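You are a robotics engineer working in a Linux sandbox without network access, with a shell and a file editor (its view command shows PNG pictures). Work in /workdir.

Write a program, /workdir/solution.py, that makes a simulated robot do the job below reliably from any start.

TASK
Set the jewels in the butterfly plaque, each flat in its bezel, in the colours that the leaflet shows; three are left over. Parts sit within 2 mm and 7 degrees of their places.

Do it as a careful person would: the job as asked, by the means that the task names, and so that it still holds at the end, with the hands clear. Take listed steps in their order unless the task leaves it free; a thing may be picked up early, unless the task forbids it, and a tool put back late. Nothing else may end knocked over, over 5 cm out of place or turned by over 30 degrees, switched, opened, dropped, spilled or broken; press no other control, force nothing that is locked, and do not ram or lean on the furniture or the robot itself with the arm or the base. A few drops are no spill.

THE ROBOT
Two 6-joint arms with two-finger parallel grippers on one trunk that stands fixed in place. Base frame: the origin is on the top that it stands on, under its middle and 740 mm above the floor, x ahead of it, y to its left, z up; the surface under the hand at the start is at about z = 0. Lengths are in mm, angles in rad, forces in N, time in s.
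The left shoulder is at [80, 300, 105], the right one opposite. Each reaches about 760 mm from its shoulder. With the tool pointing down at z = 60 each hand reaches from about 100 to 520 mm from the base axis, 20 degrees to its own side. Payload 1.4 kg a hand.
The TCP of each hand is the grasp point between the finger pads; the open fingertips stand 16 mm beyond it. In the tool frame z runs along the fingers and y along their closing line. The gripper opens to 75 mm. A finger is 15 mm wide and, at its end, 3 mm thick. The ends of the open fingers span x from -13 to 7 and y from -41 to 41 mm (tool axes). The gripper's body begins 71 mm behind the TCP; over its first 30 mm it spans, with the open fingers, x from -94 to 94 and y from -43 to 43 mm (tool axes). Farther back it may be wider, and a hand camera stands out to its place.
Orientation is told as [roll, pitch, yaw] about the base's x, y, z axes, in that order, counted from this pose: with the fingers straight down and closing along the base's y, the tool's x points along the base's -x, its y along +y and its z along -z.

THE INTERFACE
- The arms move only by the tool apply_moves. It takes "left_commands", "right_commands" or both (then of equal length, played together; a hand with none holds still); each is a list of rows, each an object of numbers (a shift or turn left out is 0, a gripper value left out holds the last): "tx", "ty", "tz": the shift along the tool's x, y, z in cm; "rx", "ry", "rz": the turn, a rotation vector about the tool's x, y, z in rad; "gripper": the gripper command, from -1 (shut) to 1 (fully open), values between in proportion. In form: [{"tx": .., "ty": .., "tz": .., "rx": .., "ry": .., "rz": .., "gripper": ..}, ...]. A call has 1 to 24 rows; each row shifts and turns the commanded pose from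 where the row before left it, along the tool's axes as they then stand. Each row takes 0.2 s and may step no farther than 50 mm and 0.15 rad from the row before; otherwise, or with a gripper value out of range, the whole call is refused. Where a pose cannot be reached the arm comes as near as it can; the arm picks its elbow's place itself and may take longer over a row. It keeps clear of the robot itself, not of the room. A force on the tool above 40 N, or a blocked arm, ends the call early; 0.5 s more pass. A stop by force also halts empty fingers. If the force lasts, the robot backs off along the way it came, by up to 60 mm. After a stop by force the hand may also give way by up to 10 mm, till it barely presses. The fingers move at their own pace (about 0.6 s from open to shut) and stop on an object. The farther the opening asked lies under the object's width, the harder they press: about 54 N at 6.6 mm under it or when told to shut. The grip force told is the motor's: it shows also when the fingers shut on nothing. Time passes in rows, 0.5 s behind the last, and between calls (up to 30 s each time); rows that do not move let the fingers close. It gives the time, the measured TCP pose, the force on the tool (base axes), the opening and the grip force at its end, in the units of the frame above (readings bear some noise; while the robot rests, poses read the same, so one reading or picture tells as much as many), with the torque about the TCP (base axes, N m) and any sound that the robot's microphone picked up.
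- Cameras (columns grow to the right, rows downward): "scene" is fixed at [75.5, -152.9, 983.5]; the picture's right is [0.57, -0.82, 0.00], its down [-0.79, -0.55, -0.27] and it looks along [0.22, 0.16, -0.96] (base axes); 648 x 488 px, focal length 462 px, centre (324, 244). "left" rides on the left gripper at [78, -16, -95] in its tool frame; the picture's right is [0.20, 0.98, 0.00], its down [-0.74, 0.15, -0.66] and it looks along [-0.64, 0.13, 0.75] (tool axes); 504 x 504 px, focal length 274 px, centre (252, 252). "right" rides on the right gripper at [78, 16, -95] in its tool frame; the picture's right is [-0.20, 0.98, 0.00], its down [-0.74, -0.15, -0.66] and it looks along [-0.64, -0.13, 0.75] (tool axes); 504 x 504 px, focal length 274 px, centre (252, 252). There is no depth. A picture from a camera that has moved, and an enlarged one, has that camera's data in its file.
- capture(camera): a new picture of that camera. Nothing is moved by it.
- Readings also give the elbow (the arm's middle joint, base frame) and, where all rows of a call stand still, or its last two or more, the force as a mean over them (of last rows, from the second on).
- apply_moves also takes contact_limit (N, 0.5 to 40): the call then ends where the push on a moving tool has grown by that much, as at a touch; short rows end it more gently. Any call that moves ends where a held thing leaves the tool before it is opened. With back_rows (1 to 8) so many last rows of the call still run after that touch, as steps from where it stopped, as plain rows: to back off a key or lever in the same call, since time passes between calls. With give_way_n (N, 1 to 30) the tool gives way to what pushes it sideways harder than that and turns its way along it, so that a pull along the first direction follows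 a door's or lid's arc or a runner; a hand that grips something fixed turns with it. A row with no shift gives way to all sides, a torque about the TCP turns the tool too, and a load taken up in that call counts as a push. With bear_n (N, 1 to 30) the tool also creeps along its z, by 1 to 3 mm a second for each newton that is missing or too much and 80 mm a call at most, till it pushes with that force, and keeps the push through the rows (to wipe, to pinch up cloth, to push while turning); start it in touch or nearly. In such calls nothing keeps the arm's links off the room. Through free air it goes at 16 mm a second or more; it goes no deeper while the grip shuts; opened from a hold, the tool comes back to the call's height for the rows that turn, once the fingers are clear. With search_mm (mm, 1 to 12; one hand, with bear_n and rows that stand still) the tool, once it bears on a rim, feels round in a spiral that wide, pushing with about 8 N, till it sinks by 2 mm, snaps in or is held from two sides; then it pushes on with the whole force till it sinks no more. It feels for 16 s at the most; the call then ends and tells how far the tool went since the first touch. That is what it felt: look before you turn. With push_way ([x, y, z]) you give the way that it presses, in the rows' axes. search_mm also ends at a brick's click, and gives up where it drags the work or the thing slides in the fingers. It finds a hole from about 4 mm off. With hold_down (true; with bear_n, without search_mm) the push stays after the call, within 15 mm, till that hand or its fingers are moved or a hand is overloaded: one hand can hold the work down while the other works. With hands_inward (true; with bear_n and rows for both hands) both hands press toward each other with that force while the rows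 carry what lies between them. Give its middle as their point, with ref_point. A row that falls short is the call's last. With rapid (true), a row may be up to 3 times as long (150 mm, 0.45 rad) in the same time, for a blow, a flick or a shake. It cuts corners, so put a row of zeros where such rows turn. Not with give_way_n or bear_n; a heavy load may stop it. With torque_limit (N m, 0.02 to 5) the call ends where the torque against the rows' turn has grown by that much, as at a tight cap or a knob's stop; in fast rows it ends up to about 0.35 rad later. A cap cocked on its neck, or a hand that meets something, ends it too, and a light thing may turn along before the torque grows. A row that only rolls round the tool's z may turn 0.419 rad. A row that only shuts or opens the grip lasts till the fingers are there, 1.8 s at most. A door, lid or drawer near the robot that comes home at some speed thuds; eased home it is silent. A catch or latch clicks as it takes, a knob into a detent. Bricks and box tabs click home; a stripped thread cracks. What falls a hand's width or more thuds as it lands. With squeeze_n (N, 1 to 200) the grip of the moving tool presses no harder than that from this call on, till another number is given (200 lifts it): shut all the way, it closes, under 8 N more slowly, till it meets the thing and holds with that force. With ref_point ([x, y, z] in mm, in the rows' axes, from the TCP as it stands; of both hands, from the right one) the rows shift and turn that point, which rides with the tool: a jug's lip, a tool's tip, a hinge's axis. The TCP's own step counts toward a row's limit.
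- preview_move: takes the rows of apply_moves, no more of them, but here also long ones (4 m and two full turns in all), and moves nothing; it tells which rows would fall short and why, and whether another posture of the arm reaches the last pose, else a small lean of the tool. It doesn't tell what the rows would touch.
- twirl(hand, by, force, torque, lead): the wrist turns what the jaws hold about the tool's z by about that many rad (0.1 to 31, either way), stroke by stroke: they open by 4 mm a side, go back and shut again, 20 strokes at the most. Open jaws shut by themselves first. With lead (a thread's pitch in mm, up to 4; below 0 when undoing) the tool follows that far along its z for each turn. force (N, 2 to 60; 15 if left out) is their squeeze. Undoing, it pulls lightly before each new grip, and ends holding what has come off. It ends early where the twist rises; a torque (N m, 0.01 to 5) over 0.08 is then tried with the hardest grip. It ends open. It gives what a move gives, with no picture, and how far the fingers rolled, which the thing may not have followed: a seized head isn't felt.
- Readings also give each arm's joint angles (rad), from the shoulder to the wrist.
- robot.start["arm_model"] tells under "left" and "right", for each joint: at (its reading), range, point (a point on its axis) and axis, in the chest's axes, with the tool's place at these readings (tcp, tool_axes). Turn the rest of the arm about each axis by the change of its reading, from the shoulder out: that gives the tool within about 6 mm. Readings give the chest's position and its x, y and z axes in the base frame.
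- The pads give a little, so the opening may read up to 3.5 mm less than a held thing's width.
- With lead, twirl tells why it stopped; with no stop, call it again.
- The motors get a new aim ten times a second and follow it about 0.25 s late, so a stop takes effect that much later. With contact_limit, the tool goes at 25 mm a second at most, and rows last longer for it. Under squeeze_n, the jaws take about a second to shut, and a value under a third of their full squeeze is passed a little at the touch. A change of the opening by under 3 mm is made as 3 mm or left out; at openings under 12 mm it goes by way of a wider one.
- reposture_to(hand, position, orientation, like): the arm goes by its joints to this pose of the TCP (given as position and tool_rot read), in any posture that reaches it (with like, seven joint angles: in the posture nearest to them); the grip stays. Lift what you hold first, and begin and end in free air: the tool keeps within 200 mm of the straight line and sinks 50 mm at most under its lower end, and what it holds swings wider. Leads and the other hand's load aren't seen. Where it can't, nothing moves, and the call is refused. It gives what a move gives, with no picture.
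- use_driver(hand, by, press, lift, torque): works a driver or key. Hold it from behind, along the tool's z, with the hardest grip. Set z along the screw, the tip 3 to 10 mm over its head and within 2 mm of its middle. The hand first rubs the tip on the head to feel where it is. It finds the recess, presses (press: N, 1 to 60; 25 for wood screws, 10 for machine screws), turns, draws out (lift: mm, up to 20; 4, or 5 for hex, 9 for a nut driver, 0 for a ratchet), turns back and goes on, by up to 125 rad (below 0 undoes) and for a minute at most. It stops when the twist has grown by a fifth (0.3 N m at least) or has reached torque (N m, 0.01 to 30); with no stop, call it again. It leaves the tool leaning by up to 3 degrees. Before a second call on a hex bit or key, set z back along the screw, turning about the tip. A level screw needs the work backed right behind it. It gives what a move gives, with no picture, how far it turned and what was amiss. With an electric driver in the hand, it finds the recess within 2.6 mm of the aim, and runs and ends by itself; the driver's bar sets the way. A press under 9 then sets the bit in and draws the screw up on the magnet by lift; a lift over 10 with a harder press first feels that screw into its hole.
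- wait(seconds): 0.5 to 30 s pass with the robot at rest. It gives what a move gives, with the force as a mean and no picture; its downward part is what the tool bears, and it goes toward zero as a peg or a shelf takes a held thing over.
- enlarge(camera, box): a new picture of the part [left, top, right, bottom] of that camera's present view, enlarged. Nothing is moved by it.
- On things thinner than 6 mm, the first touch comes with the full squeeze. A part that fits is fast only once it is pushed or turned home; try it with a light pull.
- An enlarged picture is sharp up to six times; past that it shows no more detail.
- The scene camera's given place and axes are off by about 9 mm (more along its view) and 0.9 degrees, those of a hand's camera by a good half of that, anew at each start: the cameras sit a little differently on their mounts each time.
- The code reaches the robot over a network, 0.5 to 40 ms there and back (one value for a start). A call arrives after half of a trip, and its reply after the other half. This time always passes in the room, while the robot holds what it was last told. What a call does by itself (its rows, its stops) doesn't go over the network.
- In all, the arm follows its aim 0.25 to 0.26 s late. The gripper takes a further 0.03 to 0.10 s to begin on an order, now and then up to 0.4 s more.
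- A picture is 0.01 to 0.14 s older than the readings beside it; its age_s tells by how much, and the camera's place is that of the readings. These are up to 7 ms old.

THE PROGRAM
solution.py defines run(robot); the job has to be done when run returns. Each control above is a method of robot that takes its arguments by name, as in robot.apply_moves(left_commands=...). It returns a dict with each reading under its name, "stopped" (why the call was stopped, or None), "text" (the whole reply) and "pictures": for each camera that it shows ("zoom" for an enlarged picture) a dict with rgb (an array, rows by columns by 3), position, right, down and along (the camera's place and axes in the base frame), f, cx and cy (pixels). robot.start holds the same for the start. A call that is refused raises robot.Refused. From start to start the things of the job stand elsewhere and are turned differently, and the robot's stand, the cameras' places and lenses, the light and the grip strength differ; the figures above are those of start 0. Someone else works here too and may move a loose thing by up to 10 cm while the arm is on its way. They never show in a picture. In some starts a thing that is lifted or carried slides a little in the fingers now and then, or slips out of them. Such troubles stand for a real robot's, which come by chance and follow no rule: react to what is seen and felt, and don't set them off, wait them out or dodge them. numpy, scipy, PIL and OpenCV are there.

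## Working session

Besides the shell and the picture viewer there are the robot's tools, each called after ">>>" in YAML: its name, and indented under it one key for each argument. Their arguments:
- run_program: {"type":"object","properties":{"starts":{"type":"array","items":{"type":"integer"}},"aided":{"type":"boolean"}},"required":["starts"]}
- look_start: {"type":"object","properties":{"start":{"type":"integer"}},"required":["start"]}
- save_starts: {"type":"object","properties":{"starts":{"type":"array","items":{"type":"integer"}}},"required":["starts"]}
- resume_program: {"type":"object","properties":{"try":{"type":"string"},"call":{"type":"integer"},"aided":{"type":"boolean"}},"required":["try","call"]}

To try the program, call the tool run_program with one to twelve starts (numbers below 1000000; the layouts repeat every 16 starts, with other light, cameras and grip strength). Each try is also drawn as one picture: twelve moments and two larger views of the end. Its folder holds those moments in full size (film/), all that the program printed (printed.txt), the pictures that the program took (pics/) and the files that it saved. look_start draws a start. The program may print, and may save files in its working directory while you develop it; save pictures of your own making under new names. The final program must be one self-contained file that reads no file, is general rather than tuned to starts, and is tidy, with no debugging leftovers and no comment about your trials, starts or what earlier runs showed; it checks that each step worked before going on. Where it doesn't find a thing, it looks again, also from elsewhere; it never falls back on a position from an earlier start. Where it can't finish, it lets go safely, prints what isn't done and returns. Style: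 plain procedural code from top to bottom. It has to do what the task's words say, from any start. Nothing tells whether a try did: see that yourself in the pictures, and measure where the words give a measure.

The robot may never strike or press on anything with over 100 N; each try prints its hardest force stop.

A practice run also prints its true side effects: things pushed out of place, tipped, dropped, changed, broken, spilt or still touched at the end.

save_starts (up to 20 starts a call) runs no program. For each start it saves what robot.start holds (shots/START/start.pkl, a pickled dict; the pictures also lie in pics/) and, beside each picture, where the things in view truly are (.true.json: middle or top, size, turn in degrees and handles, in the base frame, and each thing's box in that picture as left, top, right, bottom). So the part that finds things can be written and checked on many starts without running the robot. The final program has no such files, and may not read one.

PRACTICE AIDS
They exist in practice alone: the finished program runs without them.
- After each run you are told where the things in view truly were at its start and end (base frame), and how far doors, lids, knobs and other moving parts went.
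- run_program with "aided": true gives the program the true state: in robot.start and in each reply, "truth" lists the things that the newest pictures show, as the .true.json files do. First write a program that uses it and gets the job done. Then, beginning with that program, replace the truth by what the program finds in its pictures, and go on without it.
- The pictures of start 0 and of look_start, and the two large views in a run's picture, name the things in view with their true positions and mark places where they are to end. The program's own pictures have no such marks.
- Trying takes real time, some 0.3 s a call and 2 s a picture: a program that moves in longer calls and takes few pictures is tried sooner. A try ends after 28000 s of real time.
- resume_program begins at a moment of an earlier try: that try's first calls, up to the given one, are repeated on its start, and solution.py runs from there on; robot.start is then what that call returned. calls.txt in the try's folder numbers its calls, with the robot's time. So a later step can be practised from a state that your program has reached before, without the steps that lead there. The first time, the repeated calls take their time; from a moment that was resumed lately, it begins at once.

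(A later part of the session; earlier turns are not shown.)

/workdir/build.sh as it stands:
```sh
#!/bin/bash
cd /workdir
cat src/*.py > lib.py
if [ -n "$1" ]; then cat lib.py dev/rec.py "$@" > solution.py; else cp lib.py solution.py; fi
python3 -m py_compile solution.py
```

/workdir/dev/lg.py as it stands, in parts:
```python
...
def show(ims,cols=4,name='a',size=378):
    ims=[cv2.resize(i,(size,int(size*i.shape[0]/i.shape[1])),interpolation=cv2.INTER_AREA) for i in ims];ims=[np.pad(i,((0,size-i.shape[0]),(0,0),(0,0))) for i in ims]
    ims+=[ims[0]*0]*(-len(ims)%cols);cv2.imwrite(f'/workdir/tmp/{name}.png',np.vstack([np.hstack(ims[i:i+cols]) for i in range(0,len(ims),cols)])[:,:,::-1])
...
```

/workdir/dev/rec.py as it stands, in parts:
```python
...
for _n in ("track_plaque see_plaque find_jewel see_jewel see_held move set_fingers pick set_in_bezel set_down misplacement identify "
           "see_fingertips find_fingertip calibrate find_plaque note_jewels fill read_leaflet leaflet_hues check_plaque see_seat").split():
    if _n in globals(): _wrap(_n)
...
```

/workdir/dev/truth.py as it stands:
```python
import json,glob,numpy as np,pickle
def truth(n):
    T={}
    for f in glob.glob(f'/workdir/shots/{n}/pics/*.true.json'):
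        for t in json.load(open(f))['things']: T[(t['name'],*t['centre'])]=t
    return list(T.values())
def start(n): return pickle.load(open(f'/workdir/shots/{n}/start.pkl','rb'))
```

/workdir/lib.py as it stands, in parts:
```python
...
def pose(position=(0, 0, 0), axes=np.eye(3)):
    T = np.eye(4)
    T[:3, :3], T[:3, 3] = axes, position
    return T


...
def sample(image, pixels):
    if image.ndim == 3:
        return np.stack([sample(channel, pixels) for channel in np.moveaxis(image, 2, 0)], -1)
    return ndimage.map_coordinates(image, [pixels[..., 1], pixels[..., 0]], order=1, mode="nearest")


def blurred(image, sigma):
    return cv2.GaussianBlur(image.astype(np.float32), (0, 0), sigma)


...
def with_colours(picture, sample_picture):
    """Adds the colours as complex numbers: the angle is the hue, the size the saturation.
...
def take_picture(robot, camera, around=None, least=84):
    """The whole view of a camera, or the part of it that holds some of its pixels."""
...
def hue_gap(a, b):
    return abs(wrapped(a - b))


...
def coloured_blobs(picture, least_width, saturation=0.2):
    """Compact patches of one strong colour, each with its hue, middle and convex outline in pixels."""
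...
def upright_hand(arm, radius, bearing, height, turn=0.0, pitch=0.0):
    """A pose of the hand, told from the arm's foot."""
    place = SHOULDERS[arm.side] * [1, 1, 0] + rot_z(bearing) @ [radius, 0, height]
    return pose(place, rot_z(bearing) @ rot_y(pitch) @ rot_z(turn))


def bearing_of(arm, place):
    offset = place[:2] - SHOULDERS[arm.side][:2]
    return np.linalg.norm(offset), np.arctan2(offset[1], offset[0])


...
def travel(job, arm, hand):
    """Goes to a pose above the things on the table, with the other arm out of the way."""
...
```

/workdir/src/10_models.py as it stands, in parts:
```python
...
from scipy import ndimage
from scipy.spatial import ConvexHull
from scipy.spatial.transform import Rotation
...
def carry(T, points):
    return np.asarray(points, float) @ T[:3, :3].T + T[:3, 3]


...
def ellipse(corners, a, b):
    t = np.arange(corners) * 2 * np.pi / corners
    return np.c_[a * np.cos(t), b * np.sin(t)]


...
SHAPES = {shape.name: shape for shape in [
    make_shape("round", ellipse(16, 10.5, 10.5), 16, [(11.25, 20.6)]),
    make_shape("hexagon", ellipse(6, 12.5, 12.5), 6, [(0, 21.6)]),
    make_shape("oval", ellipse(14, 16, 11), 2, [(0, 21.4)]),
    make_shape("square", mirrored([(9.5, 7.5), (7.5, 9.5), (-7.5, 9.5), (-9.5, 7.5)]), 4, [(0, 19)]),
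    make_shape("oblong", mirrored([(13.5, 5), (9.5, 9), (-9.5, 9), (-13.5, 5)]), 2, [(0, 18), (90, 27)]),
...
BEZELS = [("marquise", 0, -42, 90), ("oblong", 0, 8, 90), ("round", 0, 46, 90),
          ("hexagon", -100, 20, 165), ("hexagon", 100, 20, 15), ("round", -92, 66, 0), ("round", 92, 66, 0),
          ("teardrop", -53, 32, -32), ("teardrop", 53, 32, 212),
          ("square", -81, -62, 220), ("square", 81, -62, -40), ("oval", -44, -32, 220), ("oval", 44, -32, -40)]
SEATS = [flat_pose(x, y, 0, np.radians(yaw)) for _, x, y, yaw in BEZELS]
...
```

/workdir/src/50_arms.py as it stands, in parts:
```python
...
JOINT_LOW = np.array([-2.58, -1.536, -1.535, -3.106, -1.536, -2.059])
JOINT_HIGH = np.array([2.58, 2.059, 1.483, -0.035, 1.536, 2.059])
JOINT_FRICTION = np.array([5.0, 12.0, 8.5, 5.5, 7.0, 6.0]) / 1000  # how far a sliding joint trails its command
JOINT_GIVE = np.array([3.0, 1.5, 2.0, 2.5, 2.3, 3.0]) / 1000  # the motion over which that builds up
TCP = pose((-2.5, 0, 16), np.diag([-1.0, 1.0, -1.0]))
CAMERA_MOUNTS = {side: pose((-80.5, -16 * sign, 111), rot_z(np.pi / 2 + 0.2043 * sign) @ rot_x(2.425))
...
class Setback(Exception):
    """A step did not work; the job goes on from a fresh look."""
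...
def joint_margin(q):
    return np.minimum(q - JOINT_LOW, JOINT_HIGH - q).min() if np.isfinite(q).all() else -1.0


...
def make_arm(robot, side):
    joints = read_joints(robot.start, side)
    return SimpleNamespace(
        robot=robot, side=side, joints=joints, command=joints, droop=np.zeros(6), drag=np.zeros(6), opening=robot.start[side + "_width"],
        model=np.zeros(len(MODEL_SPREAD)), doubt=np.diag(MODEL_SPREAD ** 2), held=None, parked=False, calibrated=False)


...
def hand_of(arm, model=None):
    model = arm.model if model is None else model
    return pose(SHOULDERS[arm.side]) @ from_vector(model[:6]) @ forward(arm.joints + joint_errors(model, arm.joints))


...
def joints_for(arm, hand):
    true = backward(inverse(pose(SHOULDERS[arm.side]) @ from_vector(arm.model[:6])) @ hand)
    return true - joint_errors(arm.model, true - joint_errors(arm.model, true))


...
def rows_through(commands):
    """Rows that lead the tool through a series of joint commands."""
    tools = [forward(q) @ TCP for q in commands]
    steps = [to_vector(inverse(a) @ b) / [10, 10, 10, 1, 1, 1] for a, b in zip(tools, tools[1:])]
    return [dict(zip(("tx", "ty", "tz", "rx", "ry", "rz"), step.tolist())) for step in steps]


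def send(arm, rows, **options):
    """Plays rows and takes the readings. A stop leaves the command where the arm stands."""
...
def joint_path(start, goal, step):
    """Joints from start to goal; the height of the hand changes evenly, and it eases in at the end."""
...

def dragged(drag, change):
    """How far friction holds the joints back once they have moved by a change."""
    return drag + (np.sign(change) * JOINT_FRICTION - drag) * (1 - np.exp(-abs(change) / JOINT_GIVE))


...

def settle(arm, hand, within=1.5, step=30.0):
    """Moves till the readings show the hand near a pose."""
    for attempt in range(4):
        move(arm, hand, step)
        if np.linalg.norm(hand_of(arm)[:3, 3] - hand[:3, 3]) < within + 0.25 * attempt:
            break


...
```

```bash
cd /workdir; python3 - <<'E'
p='src/50_arms.py';s=open(p).read()
s=s.replace('''JOINT_FRICTION = np.array([5.0, 12.0, 8.5, 5.5, 7.0, 6.0]) / 1000  # how far a sliding joint trails its command
JOINT_GIVE = np.array([3.0, 1.5, 2.0, 2.5, 2.3, 3.0]) / 1000  # the motion over which that builds up
''','''JOINT_FRICTION = np.array([5.0, 8.0, 8.0, 5.0, 5.5, 6.0]) / 1000  # how far a sliding joint trails its command
JOINT_GIVE = np.array([4.0, 2.0, 2.0, 4.0, 3.0, 2.5]) / 1000  # the motion over which that builds up
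''')
s=s.replace("droop=np.zeros(6), drag=np.zeros(6), opening","droop=np.zeros(6), opening")
a=s.index('def dragged');b=s.index('def settle')
s=s[:a]+'''def dragged(drag, before, q):
    """How far friction holds the joints back once they have moved. The shoulder rubs harder when it leans out."""
    friction = JOINT_FRICTION * [1, 1 + max(np.sin(q[1]), 0), 1, 1, 1, 1]
    drag = np.clip(drag, -friction, friction)
    return drag + (np.sign(q - before) * friction - drag) * (1 - np.exp(-abs(q - before) / JOINT_GIVE))


def move(arm, hand, step=30.0, touching=False):
    """Moves the hand to a pose. The commands lead by what friction and weight hold each joint back.

    A free move also measures the weight's share; a hand that is touching something cannot."""
    goal = joints_for(arm, hand)
    if joint_margin(goal) < 0.02:
        raise Setback(f"the {arm.side} arm cannot reach the place")
    path = [arm.joints] + joint_path(arm.joints, goal, step)
    commands, drag = [arm.command], arm.command - arm.joints - arm.droop
    for before, q in zip(path, path[1:]):
        drag = dragged(drag, before, q)
        commands.append(np.clip(q + arm.droop + drag, JOINT_LOW + 0.005, JOINT_HIGH - 0.005))
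    arm.command, arm.parked = commands[-1], False
    send(arm, rows_through(commands))
    if not touching:
        lag = arm.command - arm.joints - arm.droop
        arm.droop = arm.droop + 0.3 * (lag - dragged(lag, path[max(len(path) - 3, 0)], arm.joints))


'''+s[b:]
s=s.replace("for attempt in range(4):\n        move(arm, hand, step)\n        if np.linalg.norm(hand_of(arm)[:3, 3] - hand[:3, 3]) < within + 0.25 * attempt:","for attempt in range(5):\n        move(arm, hand, step)\n        if np.linalg.norm(hand_of(arm)[:3, 3] - hand[:3, 3]) < within + 0.25 * attempt:")
open(p,'w').write(s)
E
./build.sh; cd dev; python3 - <<'E'
from lg import *
from truth import *
show([start(n)['pictures']['scene']['rgb'] for n in range(16)],4,size=400)
im=cv2.imread('../tmp/a.png');cv2.imwrite('../tmp/a.png',np.vstack([im[k*400:k*400+302] for k in range(4)]))
E
```

```text
(no output)
```

View /workdir/tmp/a.png

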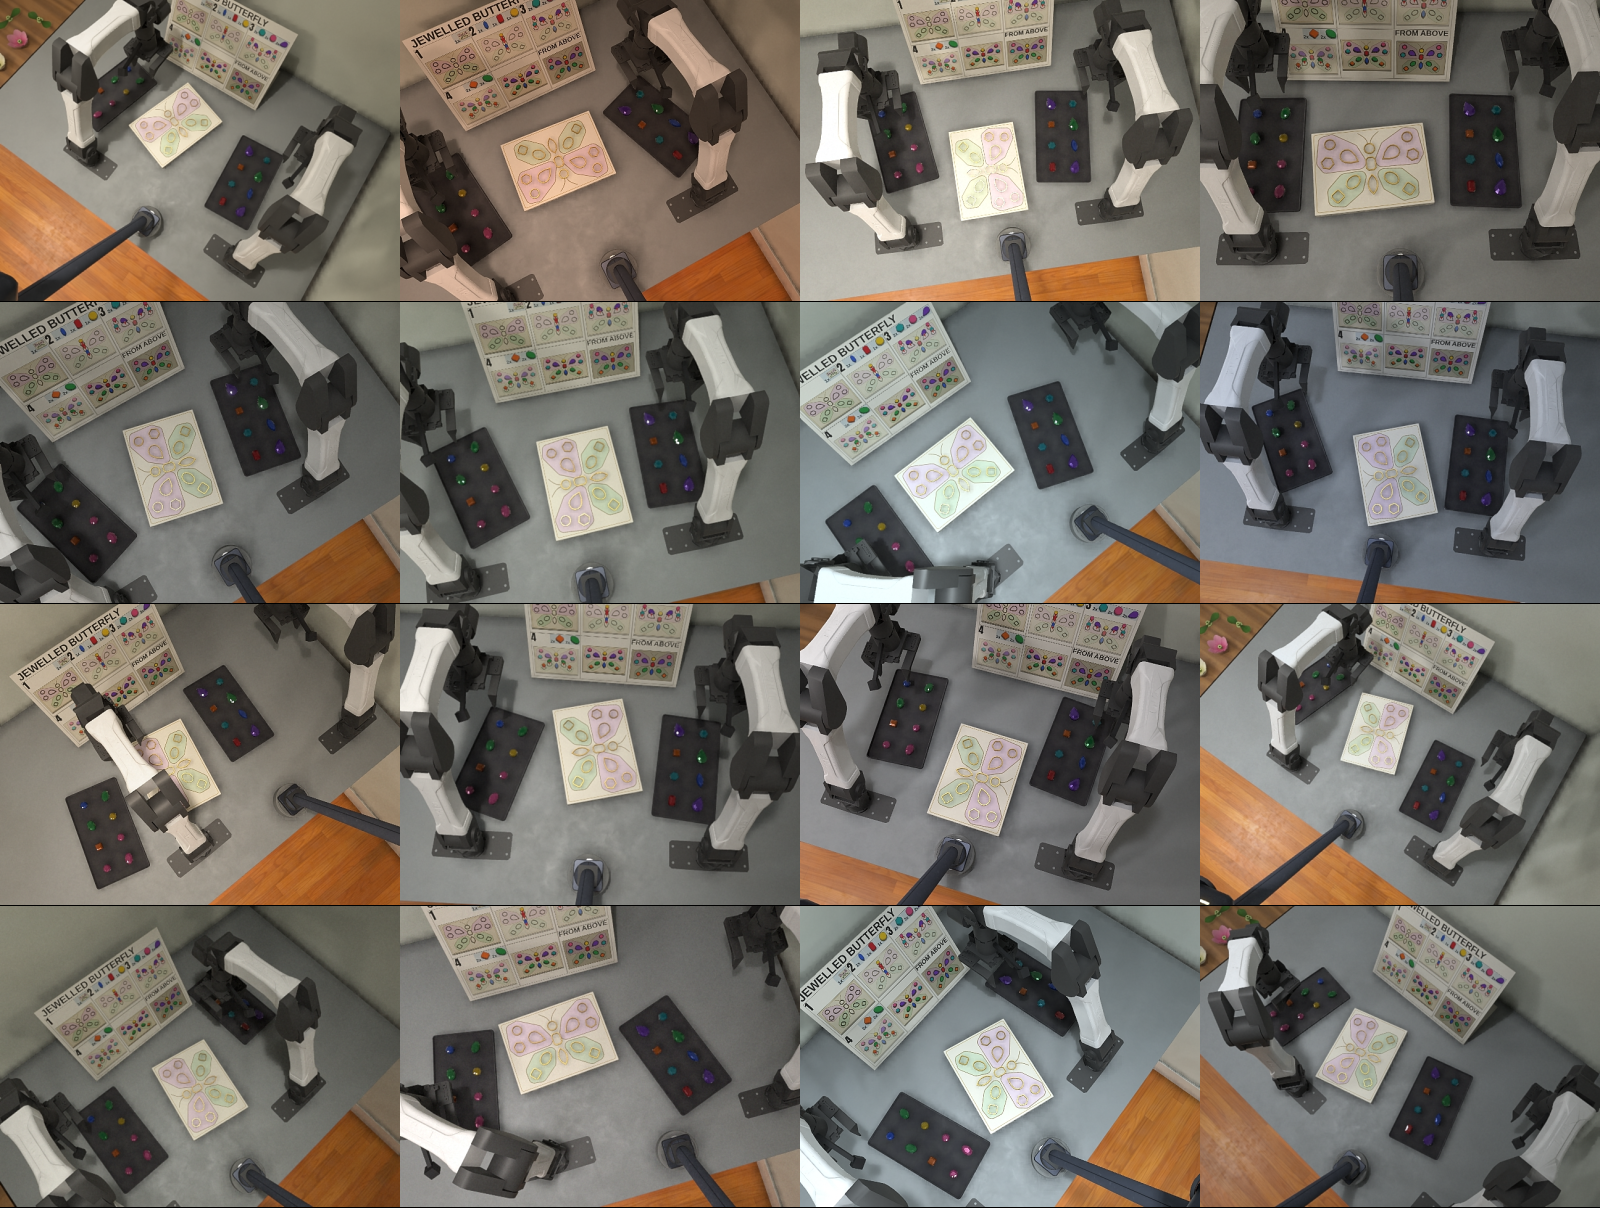

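```bash
cd /workdir; cat > src/65_leaflet.py <<'E'


# ---------------------------------------------------------------- the leaflet

BEZEL_MIDDLES = np.array([carry(seat, [*SHAPES[bezel[0]].outline.mean(0), 0])[:2] for bezel, seat in zip(BEZELS, SEATS)])


def colourful_places(picture, count):
    """Pixels around which many different colours lie close together, the most varied first."""
    colours = picture["colours"]
    variety = sum(np.tanh(blurred((abs(colours) > 0.2) & (hue_gap(np.angle(colours), hue) < 0.3), 12) * 100)
                  for hue in np.linspace(-np.pi, np.pi, 12, endpoint=False))
    rows, columns = np.indices(variety.shape)
    for _ in range(count):
        row, column = np.unravel_index(variety.argmax(), variety.shape)
        variety[np.hypot(rows - row, columns - column) < 35] = 0
        yield np.array([column, row])


def match_drawing(picture):
    """Finds the drawing of the finished plaque. Returns the hue that it shows in each bezel, or None."""
    blobs = coloured_blobs(picture, 6)
    blobs = sorted(blobs, key=lambda blob: -cv2.contourArea(blob.outline))[:70]
    if len(blobs) < len(BEZELS):
        return None
    middles = np.array([blob.middle for blob in blobs])
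    areas = np.array([cv2.contourArea(blob.outline) for blob in blobs])
    corners = np.c_[BEZEL_MIDDLES, np.ones(len(BEZELS))]
    triples = np.indices([len(blobs)] * 3).reshape(3, -1).T
    maps = np.linalg.inv(corners[[0, 3, 4]]) @ middles[triples]
    squares = -np.linalg.det(maps[:, :2])
    plausible = (abs(np.log(areas[triples] / np.maximum(330 * squares, 1e-3)[:, None])) < 1).all(1)
    plausible &= (maps[:, :2] ** 2).sum((1, 2)) < 3.5 * squares
    if not plausible.any():
        return None
    maps, scales = maps[plausible], np.sqrt(squares[plausible])
    gaps, nearest = cKDTree(middles).query(corners @ maps)
    gaps /= scales[:, None]
    best = np.minimum(gaps, 14).sum(1).argmin()
    close = gaps[best] < 14
    if close.sum() < len(BEZELS) - 1:
        return None
    drawn = cv2.findHomography(BEZEL_MIDDLES[close], middles[nearest[best]][close])[0]
    pixels = cv2.perspectiveTransform(BEZEL_MIDDLES[:, None] + np.vstack([[0, 0], ellipse(6, 2.5, 2.5), ellipse(12, 5, 5)]), drawn)
    errors = np.linalg.norm(pixels[:, 0] - middles[nearest[best]], axis=1) / scales[best]
    colours = (sample(picture["colours"].real, pixels) + 1j * sample(picture["colours"].imag, pixels)).mean(1)
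    if errors[close].max() > 5 or abs(colours).min() < 0.18 or abs(np.exp(1j * np.angle(colours)).mean()) > 0.6:
        return None
    return np.angle(colours)


def leaflet_hues(robot, camera):
    for pixel in colourful_places(take_picture(robot, camera), 6):
        hues = match_drawing(take_picture(robot, camera, [pixel], 122))
        if hues is not None:
            return hues
    return None


def read_leaflet(job):
    """The hue for each bezel. Where the scene camera cannot make them out, the hand cameras look."""
    views = [(arm, turn) for turn in (0, 0.3, -0.3) for arm in job.arms]
    hues = leaflet_hues(job.robot, "scene")
    while hues is None and views:
        arm, turn = views.pop(0)
        travel(job, arm, upright_hand(arm, 270, bearing_of(arm, job.plaque[:3, 3] + [250, 0, 0])[1] + turn, 110, pitch=-0.4))
        hues = leaflet_hues(job.robot, arm.side)
        if hues is None:
            hues = leaflet_hues(job.robot, "scene")
    return hues
E
sed -i 's/from scipy.spatial import ConvexHull/from scipy.spatial import ConvexHull, cKDTree/' src/10_models.py
sed -i 's/leaflet_hues check_plaque/leaflet_hues match_drawing check_plaque/' dev/rec.py
cat > dev/x3.py <<'E'
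def _run(robot):
    for pixel in colourful_places(take_picture(robot, "scene"), 4):
        h = match_drawing(take_picture(robot, "scene", [pixel], 122))
        print(pixel, None if h is None else np.degrees(h).round().astype(int).tolist())
E
./build.sh dev/x3.py; cd dev; python3 - <<'E'
from lg import *
from truth import *
ims=[]
for n in range(16):
    p=start(n)['pictures']['scene'];P=with_colours(p,p);im=p['rgb'].copy()
    for k,px in enumerate(colourful_places(P,4)): cv2.putText(im,str(k),(int(px[0])-8,int(px[1])+8),0,0.9,(255,0,0),2)
    ims.append(im)
show(ims,4,size=400)
im=cv2.imread('../tmp/a.png');cv2.imwrite('../tmp/a.png',np.vstack([im[k*400:k*400+302] for k in range(4)]))
E
```

```text
(no output)
```

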